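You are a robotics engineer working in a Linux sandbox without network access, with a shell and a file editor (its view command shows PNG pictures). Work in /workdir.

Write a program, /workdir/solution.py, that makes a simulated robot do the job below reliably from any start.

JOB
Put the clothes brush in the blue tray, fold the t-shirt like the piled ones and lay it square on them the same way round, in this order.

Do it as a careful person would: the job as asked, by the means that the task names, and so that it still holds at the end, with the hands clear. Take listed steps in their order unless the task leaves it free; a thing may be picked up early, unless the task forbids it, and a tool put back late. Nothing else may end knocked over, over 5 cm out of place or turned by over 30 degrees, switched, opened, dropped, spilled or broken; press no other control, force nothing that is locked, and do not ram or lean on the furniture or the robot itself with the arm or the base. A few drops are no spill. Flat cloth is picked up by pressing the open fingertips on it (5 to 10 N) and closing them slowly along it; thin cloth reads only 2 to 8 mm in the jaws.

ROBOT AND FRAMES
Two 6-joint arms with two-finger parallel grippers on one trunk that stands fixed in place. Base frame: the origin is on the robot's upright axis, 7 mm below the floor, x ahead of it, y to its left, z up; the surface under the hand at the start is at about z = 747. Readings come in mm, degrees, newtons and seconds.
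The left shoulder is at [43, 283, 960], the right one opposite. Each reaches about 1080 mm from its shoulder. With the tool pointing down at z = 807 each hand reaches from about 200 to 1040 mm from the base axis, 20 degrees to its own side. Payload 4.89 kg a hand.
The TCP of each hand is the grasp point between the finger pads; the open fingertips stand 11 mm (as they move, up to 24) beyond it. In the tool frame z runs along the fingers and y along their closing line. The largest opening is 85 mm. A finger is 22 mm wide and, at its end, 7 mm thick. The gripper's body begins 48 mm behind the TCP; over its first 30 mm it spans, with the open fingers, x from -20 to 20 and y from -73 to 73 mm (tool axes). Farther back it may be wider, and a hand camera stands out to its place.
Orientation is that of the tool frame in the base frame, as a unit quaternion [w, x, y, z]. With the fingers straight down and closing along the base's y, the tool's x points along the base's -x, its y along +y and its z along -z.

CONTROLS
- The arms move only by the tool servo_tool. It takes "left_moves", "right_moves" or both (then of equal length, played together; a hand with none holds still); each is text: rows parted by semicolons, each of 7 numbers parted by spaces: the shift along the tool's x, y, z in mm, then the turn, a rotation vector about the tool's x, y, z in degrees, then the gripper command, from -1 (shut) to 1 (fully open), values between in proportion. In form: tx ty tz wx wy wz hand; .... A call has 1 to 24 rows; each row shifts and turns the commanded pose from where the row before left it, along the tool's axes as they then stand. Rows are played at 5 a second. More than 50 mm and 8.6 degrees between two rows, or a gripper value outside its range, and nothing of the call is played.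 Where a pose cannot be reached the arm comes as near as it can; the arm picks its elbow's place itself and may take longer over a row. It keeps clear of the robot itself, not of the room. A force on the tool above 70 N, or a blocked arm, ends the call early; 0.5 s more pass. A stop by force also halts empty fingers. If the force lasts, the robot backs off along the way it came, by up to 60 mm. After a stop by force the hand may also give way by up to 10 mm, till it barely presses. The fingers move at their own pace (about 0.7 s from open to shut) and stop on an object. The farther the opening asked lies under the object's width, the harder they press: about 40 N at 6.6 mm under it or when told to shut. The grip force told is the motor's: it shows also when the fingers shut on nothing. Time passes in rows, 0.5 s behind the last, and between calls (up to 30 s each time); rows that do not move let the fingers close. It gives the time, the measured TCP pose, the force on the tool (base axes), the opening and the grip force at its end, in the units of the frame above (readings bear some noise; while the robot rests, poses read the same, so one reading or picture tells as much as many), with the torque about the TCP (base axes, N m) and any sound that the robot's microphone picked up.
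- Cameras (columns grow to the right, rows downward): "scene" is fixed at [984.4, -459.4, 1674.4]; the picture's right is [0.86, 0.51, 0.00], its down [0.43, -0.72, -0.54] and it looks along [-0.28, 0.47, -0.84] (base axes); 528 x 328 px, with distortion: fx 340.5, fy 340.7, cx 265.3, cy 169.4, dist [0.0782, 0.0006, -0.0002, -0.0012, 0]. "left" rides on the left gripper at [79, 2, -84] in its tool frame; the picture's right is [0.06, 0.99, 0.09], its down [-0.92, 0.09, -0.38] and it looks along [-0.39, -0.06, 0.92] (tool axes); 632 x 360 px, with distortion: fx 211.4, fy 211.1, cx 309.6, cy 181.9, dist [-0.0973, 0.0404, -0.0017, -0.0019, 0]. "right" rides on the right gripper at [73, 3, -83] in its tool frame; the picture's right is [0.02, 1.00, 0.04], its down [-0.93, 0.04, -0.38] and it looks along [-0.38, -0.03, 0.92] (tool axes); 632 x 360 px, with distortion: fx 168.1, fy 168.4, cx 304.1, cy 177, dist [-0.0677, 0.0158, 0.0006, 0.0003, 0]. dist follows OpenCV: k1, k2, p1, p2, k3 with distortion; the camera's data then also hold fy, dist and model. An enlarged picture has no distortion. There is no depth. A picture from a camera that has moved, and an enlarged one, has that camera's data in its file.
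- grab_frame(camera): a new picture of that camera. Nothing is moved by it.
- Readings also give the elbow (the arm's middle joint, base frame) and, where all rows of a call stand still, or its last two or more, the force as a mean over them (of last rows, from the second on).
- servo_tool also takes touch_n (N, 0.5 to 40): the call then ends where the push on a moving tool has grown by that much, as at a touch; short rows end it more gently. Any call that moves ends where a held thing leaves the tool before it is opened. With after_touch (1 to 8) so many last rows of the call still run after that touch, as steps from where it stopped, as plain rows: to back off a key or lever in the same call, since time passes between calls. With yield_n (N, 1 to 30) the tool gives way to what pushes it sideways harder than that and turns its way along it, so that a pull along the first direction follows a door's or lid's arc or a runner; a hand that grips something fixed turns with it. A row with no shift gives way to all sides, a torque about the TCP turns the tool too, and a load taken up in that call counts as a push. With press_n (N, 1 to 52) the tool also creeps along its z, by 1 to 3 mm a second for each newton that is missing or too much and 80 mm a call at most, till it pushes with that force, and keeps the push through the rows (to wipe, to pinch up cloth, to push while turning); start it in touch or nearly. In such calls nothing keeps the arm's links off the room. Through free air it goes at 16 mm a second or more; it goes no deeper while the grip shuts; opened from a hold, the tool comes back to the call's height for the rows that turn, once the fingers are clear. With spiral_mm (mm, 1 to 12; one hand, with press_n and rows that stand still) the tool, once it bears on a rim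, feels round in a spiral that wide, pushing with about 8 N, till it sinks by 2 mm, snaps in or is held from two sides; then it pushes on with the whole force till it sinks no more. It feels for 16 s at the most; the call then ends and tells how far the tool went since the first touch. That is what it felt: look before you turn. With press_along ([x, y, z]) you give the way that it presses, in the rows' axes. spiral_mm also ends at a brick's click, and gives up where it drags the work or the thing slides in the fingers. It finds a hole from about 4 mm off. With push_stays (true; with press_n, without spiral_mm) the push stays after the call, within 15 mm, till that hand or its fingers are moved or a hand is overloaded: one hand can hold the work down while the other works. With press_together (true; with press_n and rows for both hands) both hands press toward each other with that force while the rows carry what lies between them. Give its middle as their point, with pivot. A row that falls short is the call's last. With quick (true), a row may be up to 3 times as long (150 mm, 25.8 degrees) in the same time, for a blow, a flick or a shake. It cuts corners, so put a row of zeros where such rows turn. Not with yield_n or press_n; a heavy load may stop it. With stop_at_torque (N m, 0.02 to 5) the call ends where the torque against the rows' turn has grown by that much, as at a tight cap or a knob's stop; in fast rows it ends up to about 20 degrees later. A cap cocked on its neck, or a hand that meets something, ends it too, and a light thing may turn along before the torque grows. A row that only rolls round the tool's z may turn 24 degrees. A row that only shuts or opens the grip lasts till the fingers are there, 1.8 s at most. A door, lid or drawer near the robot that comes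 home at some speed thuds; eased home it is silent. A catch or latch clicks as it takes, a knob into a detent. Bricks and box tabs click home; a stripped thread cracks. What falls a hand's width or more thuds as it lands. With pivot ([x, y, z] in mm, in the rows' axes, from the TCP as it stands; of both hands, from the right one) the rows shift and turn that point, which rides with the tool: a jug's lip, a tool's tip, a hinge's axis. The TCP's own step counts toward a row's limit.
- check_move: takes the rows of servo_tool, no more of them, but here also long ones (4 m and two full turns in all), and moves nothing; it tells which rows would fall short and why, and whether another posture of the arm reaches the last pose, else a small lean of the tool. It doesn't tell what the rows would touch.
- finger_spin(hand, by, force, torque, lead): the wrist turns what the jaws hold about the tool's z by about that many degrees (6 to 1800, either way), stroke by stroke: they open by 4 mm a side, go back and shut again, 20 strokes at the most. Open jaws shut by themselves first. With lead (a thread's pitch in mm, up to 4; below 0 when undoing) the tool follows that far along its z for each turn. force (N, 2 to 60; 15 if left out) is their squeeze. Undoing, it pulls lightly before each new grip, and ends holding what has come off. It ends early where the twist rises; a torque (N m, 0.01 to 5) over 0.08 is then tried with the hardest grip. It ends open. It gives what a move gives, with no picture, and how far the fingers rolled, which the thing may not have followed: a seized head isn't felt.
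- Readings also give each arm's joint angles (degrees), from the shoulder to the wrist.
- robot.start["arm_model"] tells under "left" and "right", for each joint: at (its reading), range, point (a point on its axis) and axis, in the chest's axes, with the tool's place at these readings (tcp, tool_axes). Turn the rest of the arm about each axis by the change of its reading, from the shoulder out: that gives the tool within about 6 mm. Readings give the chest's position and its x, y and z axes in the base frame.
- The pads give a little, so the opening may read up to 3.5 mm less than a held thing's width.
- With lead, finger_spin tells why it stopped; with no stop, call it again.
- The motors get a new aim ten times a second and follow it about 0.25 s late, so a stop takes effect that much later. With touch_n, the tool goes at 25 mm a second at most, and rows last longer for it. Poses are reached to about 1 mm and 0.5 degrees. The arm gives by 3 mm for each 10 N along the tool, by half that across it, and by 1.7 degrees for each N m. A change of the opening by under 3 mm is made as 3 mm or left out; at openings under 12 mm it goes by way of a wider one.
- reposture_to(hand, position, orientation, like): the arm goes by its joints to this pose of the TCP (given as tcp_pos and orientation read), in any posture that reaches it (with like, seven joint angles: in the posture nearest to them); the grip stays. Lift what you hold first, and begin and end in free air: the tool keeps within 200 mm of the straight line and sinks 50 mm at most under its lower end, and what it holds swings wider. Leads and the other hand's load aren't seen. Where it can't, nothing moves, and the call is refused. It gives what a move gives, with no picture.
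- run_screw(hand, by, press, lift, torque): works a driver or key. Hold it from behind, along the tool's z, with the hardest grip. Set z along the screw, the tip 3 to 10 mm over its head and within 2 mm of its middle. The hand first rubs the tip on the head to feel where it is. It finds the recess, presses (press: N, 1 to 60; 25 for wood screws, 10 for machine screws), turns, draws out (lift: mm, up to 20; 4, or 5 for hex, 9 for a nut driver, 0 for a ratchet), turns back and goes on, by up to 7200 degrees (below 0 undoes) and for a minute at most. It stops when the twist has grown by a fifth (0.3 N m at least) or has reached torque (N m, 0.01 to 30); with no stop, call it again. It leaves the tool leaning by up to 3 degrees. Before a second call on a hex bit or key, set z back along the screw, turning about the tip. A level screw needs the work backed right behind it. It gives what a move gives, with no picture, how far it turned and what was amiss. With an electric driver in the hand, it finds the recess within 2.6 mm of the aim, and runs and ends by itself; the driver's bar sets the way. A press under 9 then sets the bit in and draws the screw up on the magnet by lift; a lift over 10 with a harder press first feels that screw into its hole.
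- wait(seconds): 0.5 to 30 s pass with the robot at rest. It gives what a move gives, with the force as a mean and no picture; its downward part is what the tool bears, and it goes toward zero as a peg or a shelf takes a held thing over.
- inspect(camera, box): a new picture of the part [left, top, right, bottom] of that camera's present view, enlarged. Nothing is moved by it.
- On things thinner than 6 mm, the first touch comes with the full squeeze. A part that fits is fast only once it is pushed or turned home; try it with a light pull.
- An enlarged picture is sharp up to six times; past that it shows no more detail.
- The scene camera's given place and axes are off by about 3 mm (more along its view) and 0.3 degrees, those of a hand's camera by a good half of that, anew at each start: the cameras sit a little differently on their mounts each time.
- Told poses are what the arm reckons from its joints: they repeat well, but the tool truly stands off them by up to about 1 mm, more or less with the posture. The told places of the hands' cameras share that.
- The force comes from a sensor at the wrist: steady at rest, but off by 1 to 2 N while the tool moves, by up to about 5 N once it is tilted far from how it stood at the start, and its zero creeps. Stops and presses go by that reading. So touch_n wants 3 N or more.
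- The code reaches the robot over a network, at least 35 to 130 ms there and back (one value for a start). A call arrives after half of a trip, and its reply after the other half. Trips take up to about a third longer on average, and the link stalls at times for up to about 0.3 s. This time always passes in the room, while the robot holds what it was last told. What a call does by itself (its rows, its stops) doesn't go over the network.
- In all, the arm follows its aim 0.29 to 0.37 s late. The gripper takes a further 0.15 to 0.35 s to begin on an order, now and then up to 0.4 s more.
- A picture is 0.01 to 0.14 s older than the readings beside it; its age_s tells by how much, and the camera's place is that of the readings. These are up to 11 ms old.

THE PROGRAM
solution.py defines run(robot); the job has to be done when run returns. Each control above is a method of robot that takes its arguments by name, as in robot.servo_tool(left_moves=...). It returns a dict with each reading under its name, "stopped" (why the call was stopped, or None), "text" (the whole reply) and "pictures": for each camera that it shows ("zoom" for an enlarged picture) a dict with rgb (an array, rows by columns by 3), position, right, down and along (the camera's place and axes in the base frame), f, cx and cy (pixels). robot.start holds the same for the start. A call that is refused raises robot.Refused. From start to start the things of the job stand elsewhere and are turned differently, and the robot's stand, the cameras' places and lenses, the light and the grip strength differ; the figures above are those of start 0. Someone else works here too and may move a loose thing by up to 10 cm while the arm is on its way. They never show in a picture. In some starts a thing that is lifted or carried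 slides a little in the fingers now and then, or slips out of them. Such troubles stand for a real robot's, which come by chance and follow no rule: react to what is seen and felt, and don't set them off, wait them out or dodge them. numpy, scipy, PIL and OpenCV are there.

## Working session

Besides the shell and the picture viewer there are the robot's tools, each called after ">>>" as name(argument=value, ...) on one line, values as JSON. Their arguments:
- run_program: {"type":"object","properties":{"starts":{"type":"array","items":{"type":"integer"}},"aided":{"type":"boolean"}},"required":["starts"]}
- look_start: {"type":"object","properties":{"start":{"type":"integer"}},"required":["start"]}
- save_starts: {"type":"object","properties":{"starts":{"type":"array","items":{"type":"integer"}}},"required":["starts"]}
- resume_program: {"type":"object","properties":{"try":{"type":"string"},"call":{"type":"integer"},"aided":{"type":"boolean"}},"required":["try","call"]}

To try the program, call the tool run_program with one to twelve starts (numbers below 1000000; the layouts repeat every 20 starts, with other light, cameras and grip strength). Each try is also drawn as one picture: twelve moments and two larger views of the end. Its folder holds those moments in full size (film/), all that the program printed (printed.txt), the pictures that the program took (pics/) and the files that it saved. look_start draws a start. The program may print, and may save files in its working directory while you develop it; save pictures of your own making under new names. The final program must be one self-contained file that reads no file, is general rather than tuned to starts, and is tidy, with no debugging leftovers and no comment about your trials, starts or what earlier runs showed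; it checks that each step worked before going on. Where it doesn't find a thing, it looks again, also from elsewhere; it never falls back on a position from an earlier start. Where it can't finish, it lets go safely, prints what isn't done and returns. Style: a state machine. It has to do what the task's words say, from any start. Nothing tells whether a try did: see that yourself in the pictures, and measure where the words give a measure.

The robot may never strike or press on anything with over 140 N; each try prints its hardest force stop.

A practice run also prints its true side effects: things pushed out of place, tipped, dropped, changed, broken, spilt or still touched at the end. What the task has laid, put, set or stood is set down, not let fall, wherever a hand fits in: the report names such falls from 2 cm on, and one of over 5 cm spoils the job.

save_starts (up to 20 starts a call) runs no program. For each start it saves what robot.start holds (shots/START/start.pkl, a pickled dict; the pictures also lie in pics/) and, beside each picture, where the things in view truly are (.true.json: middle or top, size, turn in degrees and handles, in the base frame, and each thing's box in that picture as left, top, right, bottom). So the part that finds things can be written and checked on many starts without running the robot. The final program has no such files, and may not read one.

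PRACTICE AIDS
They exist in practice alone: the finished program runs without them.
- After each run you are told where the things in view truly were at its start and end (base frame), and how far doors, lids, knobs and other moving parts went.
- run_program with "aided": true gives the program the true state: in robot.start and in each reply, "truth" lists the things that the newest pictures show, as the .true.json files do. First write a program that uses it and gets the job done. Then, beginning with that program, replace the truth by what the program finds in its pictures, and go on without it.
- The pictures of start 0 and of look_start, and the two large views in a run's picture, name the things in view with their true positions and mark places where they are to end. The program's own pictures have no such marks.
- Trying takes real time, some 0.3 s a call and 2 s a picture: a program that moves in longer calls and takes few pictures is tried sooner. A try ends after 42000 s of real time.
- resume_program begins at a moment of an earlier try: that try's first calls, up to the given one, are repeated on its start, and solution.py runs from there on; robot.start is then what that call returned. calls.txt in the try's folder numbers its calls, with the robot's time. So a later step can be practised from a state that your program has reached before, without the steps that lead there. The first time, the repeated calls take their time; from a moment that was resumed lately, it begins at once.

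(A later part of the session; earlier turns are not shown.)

```bash
cd /workdir && cat src/d_see.py src/e_plan.py
```

```text
# ---------------------------------------------------------------- pictures

def project(camera, points):
    """Columns and rows of these points in a camera's picture; far outside where it can't see them."""
    ray = points - camera["position"]
    depth = ray @ camera["along"]
    x, y = (ray @ camera[axis] / np.maximum(depth, 1.0) for axis in ("right", "down"))
    r = np.minimum(x * x + y * y, 9.0)
    valid = (depth > 1) & (r < 9)
    if camera.get("dist") is not None:
        k1, k2, p1, p2, k3 = camera["dist"]
        valid &= 1 + 3 * k1 * r + 5 * k2 * r ** 2 + 7 * k3 * r ** 3 > 0.2
        gain = 1 + k1 * r + k2 * r ** 2 + k3 * r ** 3
        x, y = (x * gain + 2 * p1 * x * y + p2 * (r + 2 * x * x),
                y * gain + 2 * p2 * x * y + p1 * (r + 2 * y * y))
    return (np.where(valid, camera["f"] * x + camera["cx"], -1e3),
            np.where(valid, camera.get("fy", camera["f"]) * y + camera["cy"], -1e3))


def ramp(value, low, high):
    return np.clip((value - low) / (high - low), 0, 1).astype(np.float32)


def disc(radius):
    return cv2.getStructuringElement(cv2.MORPH_ELLIPSE, (2 * int(radius) + 1,) * 2)


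class View:
    """A hand camera's picture, sorted into colour layers against the table's own colour."""

    def __init__(self, picture, pose):
        self.camera, self.pose = picture, pose
        log = np.log(cv2.GaussianBlur(np.float32(picture["rgb"]), (0, 0), 0.7) + 6)
        red, green, light = log[..., 0] - log[..., 1], log[..., 1] - log[..., 2], log[..., :2].mean(-1)
        plain = (np.abs(red + green) < 0.35) & (light > np.percentile(light, 90) - 1.2)
        if plain.mean() > 0.03:
            red, green = red - np.median(red[plain]), green - np.median(green[plain])
        hue = np.degrees(np.arctan2(green, red))
        cloth = (green > 0.45) & (hue > 58) & (hue < 100)
        strength, tone = (np.median(green[cloth]), np.median(hue[cloth])) if cloth.mean() > 0.01 else (0.8, 72)
        self.layers = {
            "yellow": ramp(green / strength, 0.22, 0.72) * ramp(hue, tone - 20, tone - 10),
            "brown": ramp(red, 0.1, 0.24) * ramp(red, 0.85, 0.7) * ramp(hue, 6, 14) * ramp(hue, tone - 9, tone - 17),
            "blue": ramp(-red - green, 0.14, 0.28),
            "light": np.float32(light),
        }
        self.layers["near brown"] = cv2.dilate(cv2.erode(self.layers["brown"], disc(3)), disc(7))

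    def hidden(self, points):
        """Which of these points the camera's own hand covers."""
        eye = (self.camera["position"] - self.pose.pos) @ self.pose.rot
        ray = np.float32((points - self.camera["position"]) @ self.pose.rot)
        slope_x, slope_y = (ray[..., i] / np.maximum(ray[..., 2], 1.0) for i in (0, 1))
        half, tip = self.pose.gap / 2, tip_length(self.pose.gap)
        hidden = slope_x < -1.3
        for z in np.arange(tip + 3, -56, -8):
            inner = np.interp(z, [-50, tip - 36], [0, half - 4])
            outer = np.interp(z, [-35, tip - 25, tip], [78, half + 22, half + 13])
            y = np.abs(eye[1] + slope_y * (z - eye[2]))
            hidden |= (np.abs(eye[0] + slope_x * (z - eye[2])) < 16) & (y > inner) & (y < outer)
        return hidden

    def read(self, layer, points):
        """The layer's values at these points, and whether each is in the picture."""
        image = self.layers[layer]
        u, v = project(self.camera, points)
        inside = (u > 1) & (v > 1) & (u < image.shape[1] - 2) & (v < image.shape[0] - 2)
        return ndimage.map_coordinates(image, [v, u], order=1, mode="nearest"), inside

    def sample(self, layer, points):
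        values, inside = self.read(layer, points)
        if layer == "blue":
            inside &= self.read("near brown", points)[0] < 0.5
        return values, inside & ~self.hidden(points)


class Chart:
    """A level grid in a frame, for looking at the views from straight above."""

    def __init__(self, frame, along, across, cell):
        self.frame, self.cell = frame, cell
        self.a, self.b = np.meshgrid(np.arange(along[0], along[1] + 1e-6, cell),
                                     np.arange(across[0], across[1] + 1e-6, cell), indexing="ij")
        self.points = frame.at(self.a, self.b)

    def layer(self, views, name):
        """The layer, mostly from the steepest view of each cell, and which cells are seen at all."""
        total, weights = np.zeros(self.a.shape), np.zeros(self.a.shape)
        for view in views:
            values, seen = view.sample(name, self.points)
            ray = view.camera["position"] - self.points
            weight = seen * (ray[..., 2] / np.linalg.norm(ray, axis=-1)) ** 24
            total, weights = total + weight * values, weights + weight
        return np.float32(total / np.maximum(weights, 1e-30)), weights > 0

    def filled(self, polygon):
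        cells = (np.asarray(polygon) - [self.a[0, 0], self.b[0, 0]])[:, ::-1] / self.cell
        return cv2.fillPoly(np.zeros(self.a.shape, np.uint8), [np.int32(np.round(cells * 16))], 1, shift=4) > 0

    def opened(self, mask, radius):
        return cv2.morphologyEx(np.uint8(mask), cv2.MORPH_OPEN, disc(radius / self.cell)) > 0

    def grown(self, mask, radius):
        return cv2.dilate(np.uint8(mask), disc(radius / self.cell)) > 0

    def pieces(self, mask, least_area):
        """The connected parts of a mask, the largest first."""
        _, labels, stats, _ = cv2.connectedComponentsWithStats(np.uint8(mask))
        areas = stats[1:, cv2.CC_STAT_AREA] * self.cell ** 2
        return [labels == i + 1 for i in np.argsort(-areas) if areas[i] >= least_area]

    def rectangle(self, mask):
        """The smallest rectangle round a mask: its frame (along its length), length and width."""
        (a, b), (length, width), yaw = cv2.minAreaRect(np.float32(np.c_[self.a[mask], self.b[mask]]))
        if length < width:
            length, width, yaw = width, length, yaw + 90
        return self.frame.moved(a, b, yaw=yaw), length + self.cell / 2, width + self.cell / 2


def work_chart(height, cell, near=None, reach=220):
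    """A chart round a place, or else of all that the hands can reach."""
    if near is None:
        return Chart(Frame(0, 0, height), (120, 1120), (-760, 760), cell)
    return Chart(Frame(near[0], near[1], height), (-reach, reach), (-reach, reach), cell)


def best_match(chart, image, radius, pattern, yaws):
    """The frame in which a pattern (a function of a turned chart) matches the image best."""
    radius = chart.cell * round(radius / chart.cell)
    patch = Chart(Frame(0, 0, 0), (-radius, radius), (-radius, radius), chart.cell)
    found = []
    for yaw in yaws:
        score = cv2.filter2D(np.float32(image), -1, np.float32(pattern(patch, yaw)),
                             borderType=cv2.BORDER_CONSTANT)
        cell = np.unravel_index(score.argmax(), score.shape)
        found.append((score[cell], chart.a[cell], chart.b[cell], yaw))
    _, a, b, yaw = max(found)
    return chart.frame.moved(a, b, yaw=yaw)


def match_outline(views, layer, chart, outline, yaws, within=True):
    """Roughly where a shape of this colour lies, `within` a part of the chart."""
    middle = (outline.min(0) + outline.max(0)) / 2

    def pattern(patch, yaw):
        shape = patch.filled(Frame(0, 0, 0, yaw).at(*(outline - middle).T)[:, :2])
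        return 2.0 * shape - patch.grown(shape, 24)

    values, seen = chart.layer(views, layer)
    radius = np.linalg.norm(outline - middle, axis=1).max() + 24
    return best_match(chart, (2 * values * within - 0.8) * seen, radius, pattern, yaws).moved(*-middle)


def fit_outline(views, layer, frame, outline, free_height=False, slack=2.0):
    """Settle an outline on the colour edges. Gives its frame and the part of it that is confirmed."""
    spots, normals = [], []
    for p, q in zip(outline, np.roll(outline, -1, axis=0)):
        count = int(np.linalg.norm(q - p) / 10)
        spots += [p + (q - p) * (i + 0.5) / count for i in range(count)]
        normals += [unit([p[1] - q[1], q[0] - p[0]])] * count
    spots, normals = np.array(spots), np.array(normals)
    confirmed = 0.0
    for reach, scale in ((28, 5.0), (16, slack), (14, slack)):
        steps = np.arange(-reach, reach + 1.0)
        lines = frame.at(*np.moveaxis(spots[:, None] + steps[:, None] * normals[:, None], -1, 0))
        index, edges, eyes = [], [], []
        for view in views:
            values, seen = view.sample(layer, lines)
            values = ndimage.uniform_filter1d(values, 3, axis=1)
            falls = (values[:, :-1] >= 0.5) & (values[:, 1:] < 0.5) & seen[:, :-1] & seen[:, 1:]
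            for i in np.flatnonzero(falls.any(1)):
                j = min(np.flatnonzero(falls[i]), key=lambda j: abs(j - reach))
                index.append(i)
                edges.append(lines[i, j:j + 2].mean(0))
                eyes.append(view.camera["position"])
        if len(index) < 12:
            return frame, 0.0
        index, eyes = np.array(index), np.array(eyes)
        rays, height = np.array(edges) - eyes, frame.origin[2]

        def misfit(p):
            z = p[3] if free_height else height
            hits = eyes + rays * ((z - eyes[:, 2]) / rays[:, 2])[:, None]
            return ((Frame(p[0], p[1], z, p[2]).local(hits) - spots[index]) * normals[index]).sum(1)

        guess = [*frame.origin[:2], frame.yaw] + [height] * free_height
        fit = optimize.least_squares(misfit, guess, loss="cauchy", f_scale=scale, x_scale="jac", max_nfev=25)
        frame = Frame(*fit.x[:2], fit.x[3] if free_height else height, fit.x[2])
        confirmed = len(set(index[np.abs(fit.fun) < 3 + slack])) / len(spots)
    return frame, confirmed


def box_outline(size):
    return np.array([(-1, 1), (1, 1), (1, -1), (-1, -1)]) * size[:2] / 2


def shirt_outline(folded):
    """The shirt's outline with these sides (1 left, -1 right) folded under."""
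    outline = []
    for side in (1, -1):
        half = HALF_OUTLINE
        if side in folded:
            half = [(0, HEM_PINCH[1]), (470, SHOULDER_PINCH[1])] + [p for p in half if p[1] < SHOULDER_PINCH[1]]
        outline += [(a, side * b) for a, b in half][::side]
    return np.array(outline, float)


def find_shirt(views, table, folded=(), near=None, pile=None, free_height=False):
    """The shirt's frame, at the middle of its hem and on the table, or None."""
    outline, lift = shirt_outline(folded), 8 if len(folded) == 2 else 4
    chart = work_chart(table + lift, 8, near, 440)
    off_pile = pile is None or (np.abs(pile.local(chart.points)) > FOLDED / 2).any(-1)
    frame = match_outline(views, "yellow", chart, outline, range(-60, 61, 4), off_pile)
    frame, confirmed = fit_outline(views, "yellow", frame, outline, free_height, 6 if len(folded) == 2 else 2)
    return frame.moved(height=-lift) if confirmed > 0.3 else None


def find_tray(views, table, near=None):
    """The tray's frame, at its middle and on the table, or None."""
    outline, lift = box_outline(TRAY), 0.8 * TRAY[2]
    chart = work_chart(table + lift, 8 if near is None else 5, near, 260)
    frame = match_outline(views, "blue", chart, outline, range(0, 180, 5))
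    frame, confirmed = fit_outline(views, "blue", frame, outline, slack=6)
    return frame.moved(height=-lift) if confirmed > 0.4 else None


def find_brush(views, table, near=None):
    """The brush's frame, at its middle and on what it lies on, or None."""
    lift = 0.8 * BRUSH[2]
    chart = work_chart(table + lift, 4 if near is None else 2, near, 200)
    brown, _ = chart.layer(views, "brown")
    found = []
    for piece in chart.pieces(chart.opened(brown > 0.5, 6), 1800):
        frame, length, width = chart.rectangle(piece)
        fill = piece.sum() * chart.cell ** 2 / (length * width)
        if 115 < length < 175 and 15 < width < 75 and fill > 0.7:
            found.append((abs(length - BRUSH[0]) + abs(width - BRUSH[1]), frame.moved(height=-lift)))
    return min(found, key=lambda f: f[0])[1] if found else None


def lies_there(view, brush):
    """Whether a close picture shows the brush on this frame, with room for the fingers beside it."""
    chart = Chart(brush.moved(height=0.9 * BRUSH[2]), (-52, 52), (-52, 52), 4)
    brown, seen = chart.layer([view], "brown")
    on, beside = seen & (np.abs(chart.b) < 14), seen & (np.abs(chart.b) > 34)
    return (brown[on] > 0.5).sum() > 0.85 * on.sum() and (brown[beside] > 0.5).sum() <= 0.1 * beside.sum()


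def print_pattern(a, b, blur):
    """How dark the chest print is at these places round the chest point."""
    return sum(dark * ramp(np.minimum(a - a0, a1 - a), -blur, blur) * ramp(np.minimum(b - b0, b1 - b), -blur, blur)
               for a0, a1, b0, b1, dark in PRINT)


def find_print(views, height, near=None, apart_from=None):
    """The frame of a folded shirt's top, by its chest print: at its middle, along to the collar; or None."""
    chart = work_chart(height, 4, near)
    yellow, light = (chart.layer(views, name)[0] for name in ("yellow", "light"))
    cloth = cv2.morphologyEx(yellow, cv2.MORPH_CLOSE, disc(6)) > 0.5
    dark = np.minimum(cv2.morphologyEx(light, cv2.MORPH_BLACKHAT, disc(6)), 0.9) * ~chart.grown(~cloth, 8)
    if apart_from is not None:
        dark *= np.linalg.norm((chart.points - apart_from)[..., :2], axis=-1) > 170

    def pattern(patch, yaw):
        a, b = np.moveaxis(Frame(0, 0, 0, yaw).local(patch.points), -1, 0)
        field = (a > -112) & (a < 30) & (np.abs(b) < 62)
        shape = print_pattern(a, b, 4)
        return (shape - shape[field].mean()) * field

    frame = best_match(chart, dark, 128, pattern, range(0, 360, 8))
    a, b = (g.ravel() for g in np.meshgrid(np.arange(-108, 28, 2.5), np.arange(-60, 61, 2.5)))
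    shape = print_pattern(a, b, 2.5)
    usable = [(v, v.sample("light", frame.at(a, b))[1]) for v in views]
    usable = [(view, seen) for view, seen in usable if seen.mean() > 0.8]
    if not usable:
        return None

    def unlikeness(p):
        points = Frame(*p).at(a, b)
        return np.mean([np.corrcoef(view.read("light", points[seen])[0], shape[seen])[0, 1]
                        for view, seen in usable])

    guess = np.array([*frame.origin, frame.yaw])
    fit = optimize.minimize(unlikeness, guess, method="Nelder-Mead", options={
        "initial_simplex": np.vstack([guess, guess + np.diag([4, 4, 8, 4])]), "xatol": 0.2, "fatol": 1e-3})
    return Frame(*fit.x) if fit.fun < -0.6 and abs(fit.x[2] - height) < 45 else None


Flap = namedtuple("Flap", "crease tip depth area")


def find_flaps(views, shirt, folded=()):
    """The parts that are missing from the shirt's outline because they are turned over, the deepest first.

    Each has the frame of its crease (along: outward), and the place where its tip belongs.
    """
    chart = Chart(shirt.moved(height=8), (-20, 520), (-300, 300), 3)
    yellow, seen = chart.layer(views, "yellow")
    cloth = ndimage.binary_fill_holes(yellow > 0.5)
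    whole = chart.filled(shirt_outline(folded))
    flaps = []
    for piece in chart.pieces(chart.opened(whole & seen & ~cloth, 6), 500):
        border = chart.grown(piece, 6) & cloth
        if border.sum() < 8:
            continue
        line = np.float32(np.c_[chart.a[border], chart.b[border]])
        da, db, a, b = cv2.fitLine(line, cv2.DIST_HUBER, 0, 0.01, 0.01).ravel()
        cells = np.c_[chart.a[piece], chart.b[piece]]
        out = np.array([db, -da]) * np.sign((cells.mean(0) - [a, b]) @ [db, -da])
        beyond = (cells - [a, b]) @ out
        depth = beyond.max()
        tip = cells[beyond > depth - 5].mean(0)
        crease = shirt.moved(*(tip - out * ((tip - [a, b]) @ out)), yaw=heading(out))
        flaps.append(Flap(crease, shirt.at(*tip), depth, piece.sum() * chart.cell ** 2))
    return sorted(flaps, key=lambda flap: -flap.depth)


# ---------------------------------------------------------------- plans

def easiest_first(*choices):
    """All combinations of these choices, those made of early entries first."""
    ranked = itertools.product(*(list(enumerate(choice)) for choice in choices))
    return [[value for _, value in mix] for mix in sorted(ranked, key=lambda mix: sum(i for i, _ in mix))]


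def brush_pose(place, yaw, lean, height=0.0, gap=WIDE_OPEN):
    """A hand round the back of a brush that lies `height` above this place."""
    rot = leaned(tool_down(yaw), direction(yaw), lean)
    return Pose(place.at(height=BRUSH_GRIP + height), rot, gap)


def plan_brush(body, brush, goal, hands=HANDS):
    """Stations for one hand: round the brush, above it, above the goal, at the goal."""
    def plans():
        for lean, hand, pick, put in itertools.product((0, 10, -10, 20, -20, 28, -28), hands, (0, 180), (0, 180)):
            pick, put = wrap(brush.yaw, 180) + pick, wrap(goal.yaw, 180) + put
            yield [{hand: brush_pose(place, yaw, lean, height)} for place, yaw, height in
                   ((brush, pick, 0), (brush, pick, CARRY_HIGH), (goal, put, CARRY_HIGH), (goal, put, 0))]

    return body.choose(plans())


def plan_carry(body, hand, begin, end, pile, table):
    """Stations that carry the brush low round the pile to above `end`, or else high over it."""
    def clear(a, b):
        for part in np.linspace(0, 1, 16):
            pose = between(a, b, part)
            along = unit(np.cross(pose.rot[:, 1], UP))
            spots = pile.local(pose.pos + np.outer([-0.5, 0, 0.5], BRUSH[0] * along))
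            if np.linalg.norm(np.maximum(np.abs(spots) - FOLDED / 2, 0), axis=1).min() < 58:
                return False
        return True

    def plans():
        halfway = between(begin, end, 0.5)
        corners = [halfway.pos] + [end.pos + [ahead, -np.sign(end.pos[1] - begin.pos[1]) * 280, 0]
                                   for ahead in (-50, 0, 50)]
        for height, corner, other_way in itertools.product((CARRY_LOW, CARRY_HIGH), corners, (0, 180)):
            way = [begin, Pose((begin.pos + corner) / 2, turn(UP, other_way) @ halfway.rot, 0),
                   end._replace(pos=corner), end]
            way = [Pose(np.array([*p.pos[:2], table + BRUSH_GRIP + height]), p.rot, 0) for p in way]
            if height == CARRY_HIGH or all(map(clear, way, way[1:])):
                yield [{hand: pose} for pose in way]

    return body.choose(plans(), lambda plan: body.room_along(plan) + 10)


def plan_stroke(body, flap):
    """Stations for one hand that strokes a turned-over part back with its shut fingertips."""
    def plans():
        hands = HANDS if flap.tip[1] > 0 else HANDS[::-1]
        for lean, hand, yaw in itertools.product((0, 10, 20, 30), hands, (90, 270)):
            away = unit((flap.crease.origin - body.base[hand]) * [1, 1, 0])
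            rot = leaned(tool_down(flap.crease.yaw + yaw), away, lean)
            yield [{hand: tips_at(flap.crease.at(a, 0, STROKE), rot, 0), OTHER[hand]: parked(OTHER[hand])}
                   for a in (-flap.depth - 15, flap.depth + 5)]

    return body.choose(plans())


def plan_side_fold(body, shirt, side):
    """Stations for both hands: on the fold line, with it lifted, and with it laid down again."""
    own = "left" if side > 0 else "right"
    path = ((0, CLOTH + 1), (SIDE_LIFT - 10, SIDE_LIFT), (0, CLOTH + 3))

    def plans():
        for far, sideways in itertools.product((own, OTHER[own]), (0, 5)):
            for far_lean, near_lean, swing in easiest_first((0, 8, 16, 24, 30), (0, 8, -8, 16, -16, 24, -24),
                                                            (0, 15, 30)):
                plan = []
                for i, (inward, height) in enumerate(path):
                    station = {}
                    for hand, (a, b), lean in ((far, SHOULDER_PINCH, far_lean), (OTHER[far], HEM_PINCH, near_lean)):
                        rot = leaned(tool_down(shirt.yaw), shirt.along, lean)
                        tilt = swing if i == 1 else sideways * (hand != own)
                        rot = leaned(rot, -SIDE[hand] * shirt.across, tilt)
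                        station[hand] = tips_at(shirt.at(a, side * (b - inward), height), rot, 0 if i else PINCH_GAP)
                    plan.append(station)
                yield plan

    return body.choose(plans())


def plan_cross_fold(body, strip, pile, leans=None):
    """Stations for both hands: across the strip, with it hanging, over the pile's collar end, and laid down."""
    def pair(frame, a, height, gap, inward, swings):
        station = {}
        for hand, lean, swing in zip(HANDS, inward, swings):
            side = SIDE[hand]
            rot = leaned(leaned(tool_down(frame.yaw - 90 * side), -side * frame.across, lean), frame.along, swing)
            station[hand] = tips_at(frame.at(a, side * STRIP_PINCH, height), rot, gap)
        return station

    high = pile.origin[2] - strip.origin[2] + HANG + 30
    free = [s for s in easiest_first(*[(0, 15, -15, 30, 45, 60)] * 2) if abs(s[0] - s[1]) <= 30]
    laid = [s for s in easiest_first(*[(20, 10, 30, 0, 40, -10, -20, -30)] * 2) if abs(s[0] - s[1]) <= 30]
    stops = ((strip, CROSS_LINE, 2 * CLOTH + 2, STRIP_GAP, [(0, 0)]), (strip, CROSS_LINE, high, 0, free),
             (pile, LANDING, HANG + 30, 0, free), (pile, LAID_AT, LAID_HEIGHT, 0, laid))

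    def plans():
        for inward in [leans] if leans else easiest_first((15, 5, 25), (20, 28, 36, 44)):
            yield [body.choose([pair(*stop, inward, s)] for s in swings)[0] for *stop, swings in stops]

    return body.choose(plans())
```

```bash
cd /workdir && cat src/f_eyes.py src/g_job.py dev/hook.py dev/full.py dev/ev.py dev/trk.py build.sh
```

```text
# ---------------------------------------------------------------- looking

class Eyes:
    """Brings the hands' cameras over a place and takes their pictures."""

    CLEAR_ANGLE = 31.0  # from the tool's axis to where the fingers come into the picture

    def __init__(self, robot, arms):
        self.robot, self.arms, self.mounts = robot, arms, {}
        for hand in HANDS:
            picture, pose = robot.start["pictures"][hand], arms.measured(hand)
            self.mounts[hand] = {**picture, "position": (picture["position"] - pose.pos) @ pose.rot,
                                 **{axis: picture[axis] @ pose.rot for axis in ("right", "down", "along")}}

    def viewpoint(self, hand, eye, target, reach):
        """The pose with the camera at `eye` that shows `reach` before and behind the target."""
        mount = self.mounts[hand]
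        top = np.degrees(np.arctan2(-mount["along"][0], mount["along"][2]) - np.arctan(mount["cy"] / mount["f"]))
        near, far = np.degrees(np.arctan2(target[0] - eye[0] + np.array([-reach, reach]), eye[2] - target[2]))
        lean = min((near + far - top - self.CLEAR_ANGLE) / 2, near - top - 2)
        rot = leaned(tool_down(), direction(0), lean)
        return Pose(np.asarray(eye, float) - rot @ mount["position"], rot, WIDE_OPEN)

    def take(self, hand, target=None, reach=None):
        """A picture from where the hand is, enlarged round the target if that gains detail."""
        mount, pose = self.mounts[hand], self.arms.measured(hand)
        if target is not None:
            camera = {**mount, "position": pose.pos + pose.rot @ mount["position"],
                      **{axis: pose.rot @ mount[axis] for axis in ("right", "down", "along")}}
            u, v = project(camera, Frame(*target).at(*np.meshgrid(*np.outer(np.ones(2) * reach, [-1, 0, 1]))))
            rows, columns = mount["rgb"].shape[:2]
            box = [int(np.clip(value, 0, limit)) for value, limit in
                   ((u.min(), columns), (v.min(), rows), (u.max(), columns), (v.max(), rows))]
            if u.min() > -500 and 30 < box[2] - box[0] < 0.8 * columns and 30 < box[3] - box[1] < 0.8 * rows:
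                return View(self.robot.inspect(camera=hand, box=box)["pictures"]["zoom"], pose)
        return View(self.robot.grab_frame(camera=hand)["pictures"][hand], pose)

    def look_with_both(self, target, reach, height, apart=170):
        """Pictures of a place from either side above it."""
        def plans():
            for back, inward, lower in easiest_first((50, 120, 190, 260, 330, -20), (1, 0.75, 0.5, 0.25, 0),
                                                     (0, 50, 100)):
                yield [{hand: self.viewpoint(hand, [target[0] - back, inward * target[1] + apart * SIDE[hand],
                                                    target[2] + height - lower], target, np.min(reach))
                        for hand in HANDS}]

        self.arms.travel(self.arms.body.choose(plans())[0])
        return [self.take(hand, target, reach) for hand in HANDS]

    def look_with_one(self, target, reach, height):
        """A picture of a place from above it, by the hand on that side."""
        hand = "left" if target[1] > 0 else "right"
        plans = ([{hand: self.viewpoint(hand, target + [-back, 0, height], target, reach),
                   OTHER[hand]: parked(OTHER[hand])}] for back in (30, 100, -30, 170, -90, 240))
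        self.arms.travel(self.arms.body.choose(plans)[0])
        return [self.take(hand, target, reach)]


# ---------------------------------------------------------------- the job

class Job:
    """The state machine: each state is a method that returns the next one, the last one None."""

    SURVEY_SPOTS = [(560, 50), (720, 250), (560, -200), (720, -100), (480, 350), (380, 0)]
    MOST_SETBACKS = 8

    def __init__(self, robot):
        self.robot = robot
        self.arms = Arms(robot)
        self.body = self.arms.body
        self.eyes = Eyes(robot, self.arms)
        self.note_table(747.0)
        self.views = []
        self.shirt = self.brush = self.tray = self.pile = self.flap = self.plan = self.brush_goal = None
        self.folded, self.stroked, self.tries = [], [], Counter()
        self.to_do = ["put the brush in the tray", "fold the t-shirt", "lay it square on the pile"]
        self.resume = self.survey

    def run(self):
        state = self.survey
        while state:
            try:
                state = state()
            except (Setback, self.robot.Refused) as setback:
                print(f"{state.__name__}: {setback}")
                if not self.may_try("recover", self.MOST_SETBACKS):
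                    raise Failure("too many steps went wrong") from setback
                state = self.recover

    # ---- helpers

    def note_table(self, height):
        self.table, self.body.floor = height, height + TRAVEL_HEIGHT

    def may_try(self, what, most):
        self.tries[what] += 1
        return self.tries[what] <= most

    def search(self, name, finder, views):
        """Look for a thing in the given views, then from one survey spot after the other."""
        found = finder(views) if views else None
        for x, y in self.SURVEY_SPOTS:
            if found is None:
                self.views = self.eyes.look_with_both(np.array([x, y, self.table]), (350, 700), 590, 250)
                found = finder(self.views)
        if found is None:
            raise Failure(f"I can't find the {name}")
        return found

    def locate(self, name, finder, last_seen):
        """Look closely at where a thing was last seen; if it isn't there, search for it and look closely again."""
        for _ in range(3):
            if last_seen is None:
                last_seen = self.search(name, lambda views: finder(views, None), self.views)
            found = finder(self.eyes.look_with_one(last_seen.origin, 170, 380), last_seen.origin)
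            if found is not None and np.linalg.norm(last_seen.local(found.origin)) < 50:
                return found
            last_seen, self.views = found, []
        raise Failure(f"I can't make out the {name}")

    def locate_pile(self):
        height = self.pile.origin[2]
        self.note_pile(self.locate("pile", lambda views, near: find_print(views, height, near, self.shirt.at(340)),
                                   self.pile))

    def note_pile(self, pile):
        self.pile, height = pile, max(pile.origin[2] - self.table, 40)
        self.body.avoid("pile", pile.moved(height=-height), [*FOLDED, height + 5])

    def pinch(self, station, force):
        """Pinch up the cloth under both hands."""
        self.arms.travel(lifted(station, 40))
        self.arms.move(station, step=20)
        for wider in (0, 12):
            gap = station["left"].gap + wider
            self.arms.grip(HANDS, gap, gap, gap, gap / 2, 0, press_n=force)
            if all(self.arms.holds(hand) for hand in HANDS):
                return
            self.arms.move({hand: shifted(pose, 6 * UP)._replace(gap=gap + 12) for hand, pose in station.items()})
        raise Setback("the pinch caught no cloth")

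    def release(self, hands):
        """Open just enough to let go, and rise."""
        self.arms.move({hand: self.arms.aim[hand]._replace(gap=min(self.arms.gap(hand) + 24, WIDE_OPEN))
                        for hand in hands})
        self.arms.move(lifted({hand: self.arms.aim[hand] for hand in hands}, 70), step=25)

    def let_go(self):
        """Set down whatever the hands hold."""
        hands = [hand for hand in HANDS if self.arms.holds(hand)]
        if hands:
            station = {hand: self.arms.aim[hand] for hand in hands}
            drop = min(tips_of(pose)[2] for pose in station.values()) - self.table - CLOTH
            self.arms.touch(lifted(station, -drop), 5, 5)
            self.release(hands)

    # ---- states: getting to know the place

    def survey(self):
        self.shirt = self.search("t-shirt", lambda views: find_shirt(views, self.table, free_height=True), [])
        self.note_table(self.shirt.origin[2])
        self.note_pile(self.search("pile", lambda views: find_print(views, self.table + 58, None, self.shirt.at(340)),
                                   self.views))
        return self.feel_table

    def feel_table(self):
        for b, a in itertools.product((-230, 230), (220, 140, 60)):
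            hand, spot = "left" if b > 0 else "right", self.shirt.at(a, b)
            above = {hand: tips_at(spot + 50 * UP, tool_down(), 0), OTHER[hand]: parked(OTHER[hand])}
            chart = work_chart(self.table + 10, 6, spot, 30)
            taken = any(chart.layer(self.views, name)[0].max() > 0.5 for name in ("yellow", "brown", "blue"))
            if taken or self.body.room(above) < ROOM / 2:
                continue
            self.arms.travel(above)
            touched = self.arms.touch({hand: shifted(above[hand], -70 * UP)}, step=3)
            height = tips_of(self.arms.measured(hand))[2]
            self.arms.move(above)
            if touched and abs(height - self.table) < 18:
                self.note_table(height)
                self.resume = self.look_for_brush
                return self.look_for_brush
        raise Setback("I can't feel the table")

    # ---- states: the brush

    def look_for_brush(self):
        self.tray = self.locate("tray", lambda views, near: find_tray(views, self.table, near), self.tray)
        self.body.avoid("tray", self.tray, TRAY)
        self.brush = self.locate("brush", lambda views, near: find_brush(views, self.table, near), self.brush)
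        corners = self.tray.local(self.brush.at(*box_outline(BRUSH).T))
        if self.brush_goal == "reached" and (np.abs(corners) < TRAY[:2] / 2).all():
            self.to_do.pop(0)
            self.resume = self.examine_shirt
            return self.examine_shirt
        return self.aim_at_brush

    def aim_at_brush(self):
        """Hover over the brush until it is seen where the hand is aimed."""
        hands = HANDS
        for _ in range(4):
            self.brush_goal = "tray"
            self.plan = plan_brush(self.body, self.brush, self.tray, hands)
            if self.body.room_for(self.plan) < ROOM - 10:
                self.brush_goal = "halfway"
                self.plan = plan_brush(self.body, self.brush, self.shirt.moved(200), hands)
            hands = list(self.plan[0])
            self.arms.travel({**self.plan[1], OTHER[hands[0]]: parked(OTHER[hands[0]])})
            aimed, self.brush = self.brush, find_brush([self.eyes.take(hands[0])], self.table, self.brush.origin)
            if self.brush is None:
                raise Setback("the brush isn't under the hand")
            if np.linalg.norm(aimed.local(self.brush.origin)) < 5 and abs(wrap(aimed.yaw - self.brush.yaw, 180)) < 4:
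                return self.grasp_brush
        raise Setback("I can't aim at the brush")

    def grasp_brush(self):
        (hand, _), = self.plan[0].items()
        self.arms.move(lifted(self.plan[0], 32), step=25)
        if not lies_there(self.eyes.take(hand), self.brush):
            raise Setback("the brush is no longer where I aimed")
        if self.arms.touch(self.plan[0], 6, 5):
            raise Setback("the fingers met something beside the brush")
        self.arms.grip([hand], BRUSH[1] + 10, 0, 0)
        if not BRUSH[2] - 8 < self.arms.gap(hand) < BRUSH[1] + 10:
            raise Setback("the brush isn't in the fingers")
        return self.carry_brush

    def carry_brush(self):
        (hand, end), = self.plan[-1].items()
        self.brush = None
        way = plan_carry(self.body, hand, self.arms.aim[hand], end, self.pile, self.table)
        self.arms.move(way[0], step=15)
        self.arms.move(*way[1:], step=35)
        if self.brush_goal == "tray":
            tray = find_tray([self.eyes.take(hand)], self.table, self.tray.origin)
            print("tray at hover", self.tray, tray)
        return self.set_brush_down

    def set_brush_down(self):
        (hand, end), = self.plan[-1].items()
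        if not self.arms.holds(hand):
            raise Setback("the brush has left the fingers")
        if not self.arms.touch({hand: shifted(end, -8 * UP)._replace(gap=0)}, 5, 3):
            raise Setback("the brush met no support")
        self.release([hand])
        self.brush = Frame(*end.pos[:2], self.table)
        if self.brush_goal == "tray":
            self.brush_goal = "reached"
        return self.look_for_brush

    # ---- states: the shirt

    def examine_shirt(self):
        self.views = self.eyes.look_with_both(self.shirt.at(250), (285, 330), 600)
        self.shirt = self.search("t-shirt", lambda views: find_shirt(views, self.table, self.folded,
                                                                     self.shirt.at(250), self.pile), self.views)
        if not self.folded:
            for self.flap in find_flaps(self.views, self.shirt):
                if sum(np.linalg.norm(self.flap.tip - tip) < 70 for tip in self.stroked) < 2:
                    return self.stroke_flap
        return self.fold_side if len(self.folded) < 2 else self.lift_strip

    def stroke_flap(self):
        self.stroked.append(self.flap.tip)
        begin, end = plan_stroke(self.body, self.flap)
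        self.arms.travel(lifted(begin, 40))
        self.arms.move(begin, step=15)
        self.arms.move(end, step=20)
        return self.examine_shirt

    def fold_side(self):
        side = 1 if self.folded else -1
        on_line, raised, laid = plan_side_fold(self.body, self.shirt, side)
        self.pinch(on_line, 7)
        self.arms.move(raised, step=35)
        self.arms.move(laid, step=30)
        self.release(HANDS)
        self.folded.append(side)
        return self.examine_shirt

    def lift_strip(self):
        self.locate_pile()
        self.plan = plan_cross_fold(self.body, self.shirt, self.pile)
        self.pinch(self.plan[0], 8)
        self.arms.move(self.plan[1], step=35)
        self.arms.move(self.plan[2], step=30)
        return self.lay_strip

    def lay_strip(self):
        pile = find_print([self.eyes.take(hand) for hand in HANDS], self.pile.origin[2], self.pile.origin)
        print("pile at hover", self.pile, pile)
        self.arms.move(lifted(self.plan[2], -38), self.plan[3], step=25)
        self.arms.touch(lifted(self.plan[3], -LAID_HEIGHT), 4, 4)
        self.release(HANDS)
        self.to_do.pop(0)
        self.body.floor += 50
        self.resume = self.check_pile
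        return self.check_pile

    def check_pile(self):
        views = self.eyes.look_with_one(self.pile.origin, 170, 380)
        laid = find_print(views, self.pile.origin[2] + 22, self.pile.origin)
        print("laid", self.pile, laid)
        self.to_do.pop(0)
        return self.finish

    def finish(self):
        self.arms.travel({hand: parked(hand) for hand in HANDS})

    def recover(self):
        self.let_go()
        self.views = []
        return self.resume


def run(robot):
    job = Job(robot)
    try:
        job.run()
    except Failure as failure:
        print(f"Stopped: {failure}. Not done: {', '.join(job.to_do)}.")
        try:
            job.let_go()
            job.finish()
        except (Setback, robot.Refused) as setback:
            print(f"The hands may not be clear: {setback}")


import time as _time, os as _os
START=int(_os.getcwd().split('start')[-1]) if 'start' in _os.getcwd() else -1
class Spy:
    def __init__(s,r): s._r=r; s._t=_time.time(); s._n=0; s.start=r.start; s.Refused=r.Refused; s.f=open('log.txt','w')
    def say(s,*a): print(*a,file=s.f,flush=True)
    def __getattr__(s,name):
        def call(**kw):
            rep=getattr(s._r,name)(**kw); s._n+=1
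            opt={k:v for k,v in kw.items() if 'moves' not in k}
            line=f"#{s._n} {name[:5]} {opt or ''} real={_time.time()-s._t:.0f}"
            if 'left_tcp_pos' in rep and name in('servo_tool','wait'):
                line+=f" t={rep['time']}"+''.join(f" | {h[0]} {rep[h+'_tcp_pos']} F{rep[h+'_contact_force']} g{rep[h+'_finger_gap']}/{rep[h+'_gripper_force']}" for h in HANDS if h+'_moves' in kw or name=='wait').replace(', ',',')
            if name=='check_move':
                if 'short' not in rep['text']: return rep
                line+=' '+rep['text'][:200]
            else: line+=''.join(' '+l for l in rep['text'].splitlines() if 'out of reach' in l or 'sound' in l or 'hear' in l)
            s.say(line,(rep.get('stopped') or '')[:90])
            if name in('inspect','grab_frame'):
                for t in rep.get('truth') or []:
                    if t['name']=='yellow t-shirt': s.say('     T',str({k:v for k,v in t.items() if k not in('name','box','centre')}).replace('.0,',',').replace('.0]',']').replace(', ',',').replace("'",''))
                P=[t for t in rep.get('truth') or [] if t['name']=='folded yellow t-shirt' and 'centre' in t]
                if P: t=max(P,key=lambda t:t['centre'][2]); s.say('     P',*t['centre'][:2],t['foot_top_z'][1],t['yaw'])
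            return rep
        return call
def _fr(f): return 'None' if f is None else '(%.0f %.0f %.0f %.1f)'%(*f.origin,f.yaw)
Frame.__repr__=_fr
def snap(job,c,r):
    pic=job.robot.start['pictures']['scene']; u,v=project(pic,np.asarray(c,float)); k=pic['f']*r/((c-pic['position'])@pic['along'])
    if 10<u<518 and 10<v<318: job.robot.inspect(camera='scene',box=[int(max(0,u-1.4*k)),int(max(0,v-k)),int(min(528,u+1.4*k)),int(min(328,v+k))])
_run=run
def _wrap(name):
    f=getattr(Job,name)
    def g(self):
        self.robot.say('==',name)
        try: return f(self)
        finally:
            self.robot.say('   =>',name,'shirt',self.shirt,'pile',self.pile,'tray',self.tray,'brush',self.brush,'table %.1f'%self.table)
            if name=='stroke_flap': print('stroke',self.shirt.local(self.flap.tip).round().tolist(),round(self.flap.depth))
            if name=='finish':
                snap(self,self.pile.origin,170); print('real',round(_time.time()-self.robot._t))
    g.__name__=name; setattr(Job,name,g)
for _n in 'survey feel_table look_for_brush aim_at_brush grasp_brush carry_brush set_brush_down examine_shirt stroke_flap fold_side lift_strip lay_strip check_pile finish recover'.split(): _wrap(_n)
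def run(robot): _run(Spy(robot))
_pinch=Job.pinch
def _p(self,st,force):
    _pinch(self,st,force)
    if force==8 and not self.arms.in_reach(self.plan[1:]): print('NOT IN REACH')
Job.pinch=_p
import sys,glob,re,ast,os,cv2,numpy as np
sys.path.insert(0,'/workdir/dev')
import geo
from sol import Frame
def truths(d):
    out=[]
    for l in open(d+'/log.txt'):
        if l.startswith('     T'): out.append(ast.literal_eval(re.sub(r'([a-z_]+):',r'"\1":',re.sub(r'lies_open: [0-9.]+,','',l[7:]))))
    return out
def pile_of(d,s):
    p=geo.truth(geo.load(s%20)[1])[2]; F=Frame(*p['centre'][:2],p['foot_top_z'][1],p['yaw']+90)
    for l in open(d+'/log.txt'):
        if l.startswith('     P'):
            x,y,z,w=map(float,l.split()[1:]); 
            if z>F.origin[2]-12: F=Frame(x,y,z,w+90)
    return F
if __name__=='__main__':
  tiles=[]
  for d in [d for a in sys.argv[1:] for d in sorted(glob.glob(f'/workdir/runs/{a}*'),key=lambda d:int(d.split('start')[-1]))]:
    s=int(d.split('start')[-1]); F=pile_of(d,s); T=truths(d)
    L=lambda q:'(%d %d %d)'%(*F.local(q).round(),q[2]-F.origin[2])
    if T: t=T[-1]; print(s,'cor',*map(L,t['corners']),'hem',*map(L,t['own_corners'][:2]),'slv',*map(L,t['own_corners'][2:]),'neck',L(t['neck']),'top',round(t['top_z']-F.origin[2]))
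    pics=[geo.loadpic(f) for f in sorted(glob.glob(d+'/pics/*.png'))[-5:]]
    top=min(pics[::-1],key=lambda p:np.linalg.norm(F.local(p['position']))//60)
    A,B=np.meshgrid(np.arange(165,-165,-1.),np.arange(150,-150,-1.),indexing='ij')
    u,v=geo.project(top,F.at(A,B,14)); im=cv2.remap(top['rgb'],u.astype('f4'),v.astype('f4'),1)
    for m,c in ((0,(0,0,255)),(25,(255,0,0))): cv2.rectangle(im,(150-108-m,165-122-m),(150+108+m,165+122+m),c,1)
    cv2.putText(im,os.path.basename(d),(3,12),0,.45,(255,255,255),1)
    z=pics[-1]['rgb']; h,w=z.shape[:2]; z=z[int(h*.08):int(h*.98),max(0,w//2-int(h*.5)):w//2+int(h*.5)]
    tiles.append(np.hstack([im,cv2.resize(z,(360,330),interpolation=cv2.INTER_AREA)]))
  n=2 if len(tiles)<5 else 3
  while len(tiles)%n: tiles.append(tiles[0]*0)
  cv2.imwrite('/workdir/dev/sheet.png',np.vstack([np.hstack(tiles[i:i+n]) for i in range(0,len(tiles),n)])[:,:,::-1])
import sys,glob,re,ast,numpy as np
for d in [d for a in sys.argv[1:] for d in sorted(glob.glob(f'/workdir/runs/{a}*'),key=lambda d:int(d.split('start')[-1]))]:
    tag=None; out=[]
    for l in open(d+'/log.txt'):
        if l.startswith('@@'): tag=l.split()[1]
        if l.startswith('     T') and tag:
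            t=ast.literal_eval(re.sub(r'([a-z_]+):',r'"\1":',l[7:])); o=np.array(t['own_corners']); n=np.array(t['neck'])
            out.append('%s h%d x%d d%d'%(tag,o[0,1]-o[1,1],o[2,1]-o[3,1],np.linalg.norm((o[2:]-n)[:,[0,2]],axis=1).mean())); tag=None
    print(d.split('start')[-1],' | '.join(out))
#!/bin/bash
cd /workdir; cat src/[a-z]_*.py > dev/sol.py; cat dev/sol.py "$@" > solution.py; python3 -m py_compile solution.py && date
```

>>> run_program(starts=[274,294,314,334,354], aided=true)

```text
start 274: the program ran to its end; ended at 137 s after 84 calls; force stops 0; side effects: none; picture: runs/015_start274/film.png
truly, at the start (base frame, mm): clothes brush middle [380.0, -300.0, 748.0], turned 4.0 degrees; blue tray top [725.0, 375.0, 735.0], turned -73.0 degrees; yellow t-shirt middle [579.0, -59.0, 732.0], its own corners (two of the hem, then the upper outer ends) [[322.0, 127.0, 732.0], [316.0, -237.0, 733.0], [701.0, -336.0, 733.0], [711.0, 213.0, 733.0]], the middle of its top edge [803.0, -63.0, 732.0], 100% lying open; folded yellow t-shirt middle [481.0, 343.0, 782.0], turned -99.0 degrees; folded yellow t-shirt middle [482.0, 330.0, 761.0], turned -98.0 degrees; folded yellow t-shirt middle [488.0, 333.0, 740.0], turned -101.0 degrees; blue tray middle [725.0, 375.0, 742.0], turned -73.0 degrees
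truly, at the end (base frame, mm): clothes brush middle [380.0, -300.0, 748.0], turned 4.0 degrees; blue tray top [725.0, 375.0, 735.0], turned -73.0 degrees; yellow t-shirt middle [457.0, 269.0, 786.0], its own corners (two of the hem, then the upper outer ends) [[513.0, 144.0, 736.0], [408.0, 68.0, 734.0], [430.0, 188.0, 743.0], [503.0, 318.0, 797.0]], the middle of its top edge [552.0, 334.0, 794.0], 28% lying open
laid (481 343 792 -9.0) None

start 294: the program ran to its end; ended at 152 s after 84 calls; force stops 0; side effects: none; picture: runs/015_start294/film.png
truly, at the start (base frame, mm): clothes brush middle [380.0, -300.0, 748.0], turned 4.0 degrees; blue tray top [725.0, 375.0, 735.0], turned -73.0 degrees; yellow t-shirt middle [579.0, -59.0, 732.0], its own corners (two of the hem, then the upper outer ends) [[322.0, 127.0, 732.0], [316.0, -237.0, 733.0], [701.0, -336.0, 733.0], [711.0, 213.0, 733.0]], the middle of its top edge [803.0, -63.0, 732.0], 100% lying open; folded yellow t-shirt middle [481.0, 343.0, 782.0], turned -99.0 degrees; blue tray middle [725.0, 375.0, 742.0], turned -73.0 degrees; folded yellow t-shirt middle [482.0, 330.0, 761.0], turned -98.0 degrees; folded yellow t-shirt middle [488.0, 333.0, 740.0], turned -101.0 degrees
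truly, at the end (base frame, mm): clothes brush middle [380.0, -300.0, 748.0], turned 4.0 degrees; blue tray top [725.0, 375.0, 735.0], turned -73.0 degrees; yellow t-shirt middle [453.0, 281.0, 795.0], its own corners (two of the hem, then the upper outer ends) [[381.0, 226.0, 732.0], [493.0, 194.0, 738.0], [462.0, 199.0, 800.0], [503.0, 338.0, 801.0]], the middle of its top edge [575.0, 322.0, 794.0], 29% lying open
laid (481 343 792 -9.0) None

start 314: the program crashed; ended at 110 s after 64 calls; force stops 0; side effects: none; picture: runs/015_start314/film.png
truly, at the start (base frame, mm): clothes brush middle [380.0, -300.0, 748.0], turned 4.0 degrees; blue tray top [725.0, 375.0, 735.0], turned -73.0 degrees; yellow t-shirt middle [579.0, -59.0, 732.0], its own corners (two of the hem, then the upper outer ends) [[322.0, 127.0, 732.0], [316.0, -237.0, 733.0], [701.0, -336.0, 733.0], [711.0, 213.0, 733.0]], the middle of its top edge [803.0, -63.0, 732.0], 100% lying open; folded yellow t-shirt middle [481.0, 343.0, 782.0], turned -99.0 degrees; folded yellow t-shirt middle [482.0, 330.0, 761.0], turned -98.0 degrees; folded yellow t-shirt middle [488.0, 333.0, 740.0], turned -101.0 degrees; blue tray middle [725.0, 375.0, 742.0], turned -73.0 degrees
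truly, at the end (base frame, mm): clothes brush middle [380.0, -300.0, 748.0], turned 4.0 degrees; blue tray top [725.0, 375.0, 735.0], turned -73.0 degrees; yellow t-shirt middle [478.0, -69.0, 745.0], its own corners (two of the hem, then the upper outer ends) [[474.0, -7.0, 734.0], [375.0, -134.0, 732.0], [536.0, -27.0, 731.0], [530.0, -112.0, 735.0]], the middle of its top edge [626.0, -69.0, 732.0], 30% lying open
Traceback (most recent call last):
  File "solution.py", line 1163, in run
    V=j.eyes.look_with_one(S.at(240),170,380); K=find_print(V,j.table+15,S.at(240)); K=Frame(*K.origin[:2],j.table,K.yaw); see('packet',K.origin,170)
                                                                                              ^^^^^^^^
AttributeError: 'NoneType' object has no attribute 'origin'

start 334: the program crashed; ended at 109 s after 64 calls; force stops 0; side effects: none; picture: runs/015_start334/film.png
truly, at the start (base frame, mm): clothes brush middle [380.0, -300.0, 748.0], turned 4.0 degrees; blue tray top [725.0, 375.0, 735.0], turned -73.0 degrees; yellow t-shirt middle [579.0, -59.0, 732.0], its own corners (two of the hem, then the upper outer ends) [[322.0, 127.0, 732.0], [316.0, -237.0, 733.0], [701.0, -336.0, 733.0], [711.0, 213.0, 733.0]], the middle of its top edge [803.0, -63.0, 732.0], 100% lying open; folded yellow t-shirt middle [481.0, 343.0, 782.0], turned -99.0 degrees; folded yellow t-shirt middle [482.0, 330.0, 761.0], turned -98.0 degrees; folded yellow t-shirt middle [488.0, 333.0, 740.0], turned -101.0 degrees; blue tray middle [725.0, 375.0, 742.0], turned -73.0 degrees
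truly, at the end (base frame, mm): clothes brush middle [380.0, -300.0, 748.0], turned 4.0 degrees; blue tray top [725.0, 375.0, 735.0], turned -73.0 degrees; yellow t-shirt middle [482.0, -57.0, 745.0], its own corners (two of the hem, then the upper outer ends) [[474.0, 17.0, 734.0], [449.0, -115.0, 733.0], [531.0, -7.0, 731.0], [533.0, -105.0, 735.0]], the middle of its top edge [620.0, -61.0, 732.0], 28% lying open
Traceback (most recent call last):
  File "solution.py", line 1163, in run
    V=j.eyes.look_with_one(S.at(240),170,380); K=find_print(V,j.table+15,S.at(240)); K=Frame(*K.origin[:2],j.table,K.yaw); see('packet',K.origin,170)
                                                                                              ^^^^^^^^
AttributeError: 'NoneType' object has no attribute 'origin'

start 354: the program ran to its end; ended at 142 s after 84 calls; force stops 0; side effects: none; picture: runs/015_start354/film.png
truly, at the start (base frame, mm): clothes brush middle [380.0, -300.0, 748.0], turned 4.0 degrees; blue tray top [725.0, 375.0, 735.0], turned -73.0 degrees; yellow t-shirt middle [579.0, -59.0, 732.0], its own corners (two of the hem, then the upper outer ends) [[322.0, 127.0, 732.0], [316.0, -237.0, 733.0], [701.0, -336.0, 733.0], [711.0, 213.0, 733.0]], the middle of its top edge [803.0, -63.0, 732.0], 100% lying open; folded yellow t-shirt middle [481.0, 343.0, 782.0], turned -99.0 degrees; blue tray middle [725.0, 375.0, 742.0], turned -73.0 degrees; folded yellow t-shirt middle [482.0, 330.0, 761.0], turned -98.0 degrees; folded yellow t-shirt middle [488.0, 333.0, 740.0], turned -101.0 degrees
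truly, at the end (base frame, mm): clothes brush middle [380.0, -300.0, 748.0], turned 4.0 degrees; blue tray top [725.0, 375.0, 735.0], turned -73.0 degrees; yellow t-shirt middle [451.0, 301.0, 797.0], its own corners (two of the hem, then the upper outer ends) [[410.0, 232.0, 734.0], [475.0, 172.0, 735.0], [475.0, 362.0, 793.0], [491.0, 297.0, 822.0]], the middle of its top edge [532.0, 333.0, 794.0], 26% lying open
laid (481 343 792 -9.0) None
```

```bash
cd /workdir && python3 dev/trk.py 015; cat dev/sheet.py; ls runs/015_start274/pics/*.png | sed 's/.*\///' | tr '\n' ' '; grep -n '@@' runs/015_start274/log.txt
```

```text
274 strip h43 x97 d82 | up1 h83 x96 d80 | tuck h89 x96 d81 | up2 h135 x96 d80 | packet h148 x93 d78 | pinched h143 x88 d79 | hang h145 x-131 d93 | end h76 x-130 d90
294 strip h69 x83 d97 | up1 h102 x84 d97 | tuck h106 x85 d97 | up2 h107 x84 d102 | packet h103 x84 d99 | pinched h104 x87 d97 | hang h106 x-89 d121 | end h32 x-139 d92
314 strip h62 x86 d91 | up1 h130 x87 d91 | tuck h130 x87 d90 | up2 h126 x88 d92
334 strip h84 x99 d87 | up1 h113 x100 d87 | tuck h127 x99 d87 | up2 h137 x99 d86
354 strip h93 x90 d94 | up1 h92 x91 d92 | tuck h99 x92 d93 | up2 h108 x91 d92 | packet h102 x91 d90 | pinched h101 x80 d64 | hang h102 x62 d43 | end h60 x65 d53
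import sys,glob,cv2,numpy as np,os
def sheet(files,out,cols=3,w=526,h=330):
    ims=[]
    for f in files:
        im=cv2.imread(f); k=min(w/im.shape[1],h/im.shape[0]); im=cv2.resize(im,None,fx=k,fy=k,interpolation=cv2.INTER_AREA)[:h,:w]
        c=np.zeros((h,w,3),'u1'); c[:im.shape[0],:im.shape[1]]=im
        cv2.putText(c,os.path.basename(f)[:-4],(4,16),0,.5,(0,0,255),1); ims.append(c)
    while len(ims)%cols: ims.append(ims[0]*0)
    cv2.imwrite(out,np.vstack([np.hstack(ims[i:i+cols]) for i in range(0,len(ims),cols)]))
if __name__=='__main__':
    d=glob.glob(f'/workdir/runs/{sys.argv[1]}*')[0]
    fs=sorted(f for f in glob.glob(d+'/pics/*.png') if not os.path.basename(f).startswith('000'))
    if len(sys.argv)>2: fs=[f for f in fs if any(k in os.path.basename(f) for k in sys.argv[2:])]
    sheet(fs,'/workdir/dev/sheet.png'); print(len(fs))
000_left.png 000_right.png 000_scene.png 003_zoom.png 004_zoom.png 013_zoom.png 014_zoom.png 028_zoom.png 029_zoom.png 043_zoom.png 044_zoom.png 045_zoom.png 053_zoom.png 054_left.png 059_zoom.png 063_zoom.png 071_zoom.png 072_left.png 079_zoom.png 080_zoom.png 086_zoom.png 089_zoom.png 090_left.png 100_zoom.png 103_zoom.png 38:@@ strip
45:@@ up1
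55:@@ tuck
66:@@ up2
79:@@ packet
85:@@ pinched
90:@@ hang
107:@@ end
```

```bash
cd /workdir && python3 dev/sheet.py 015_start274 045 053 059 071 079 080 086 089 103
```

```text
9
```

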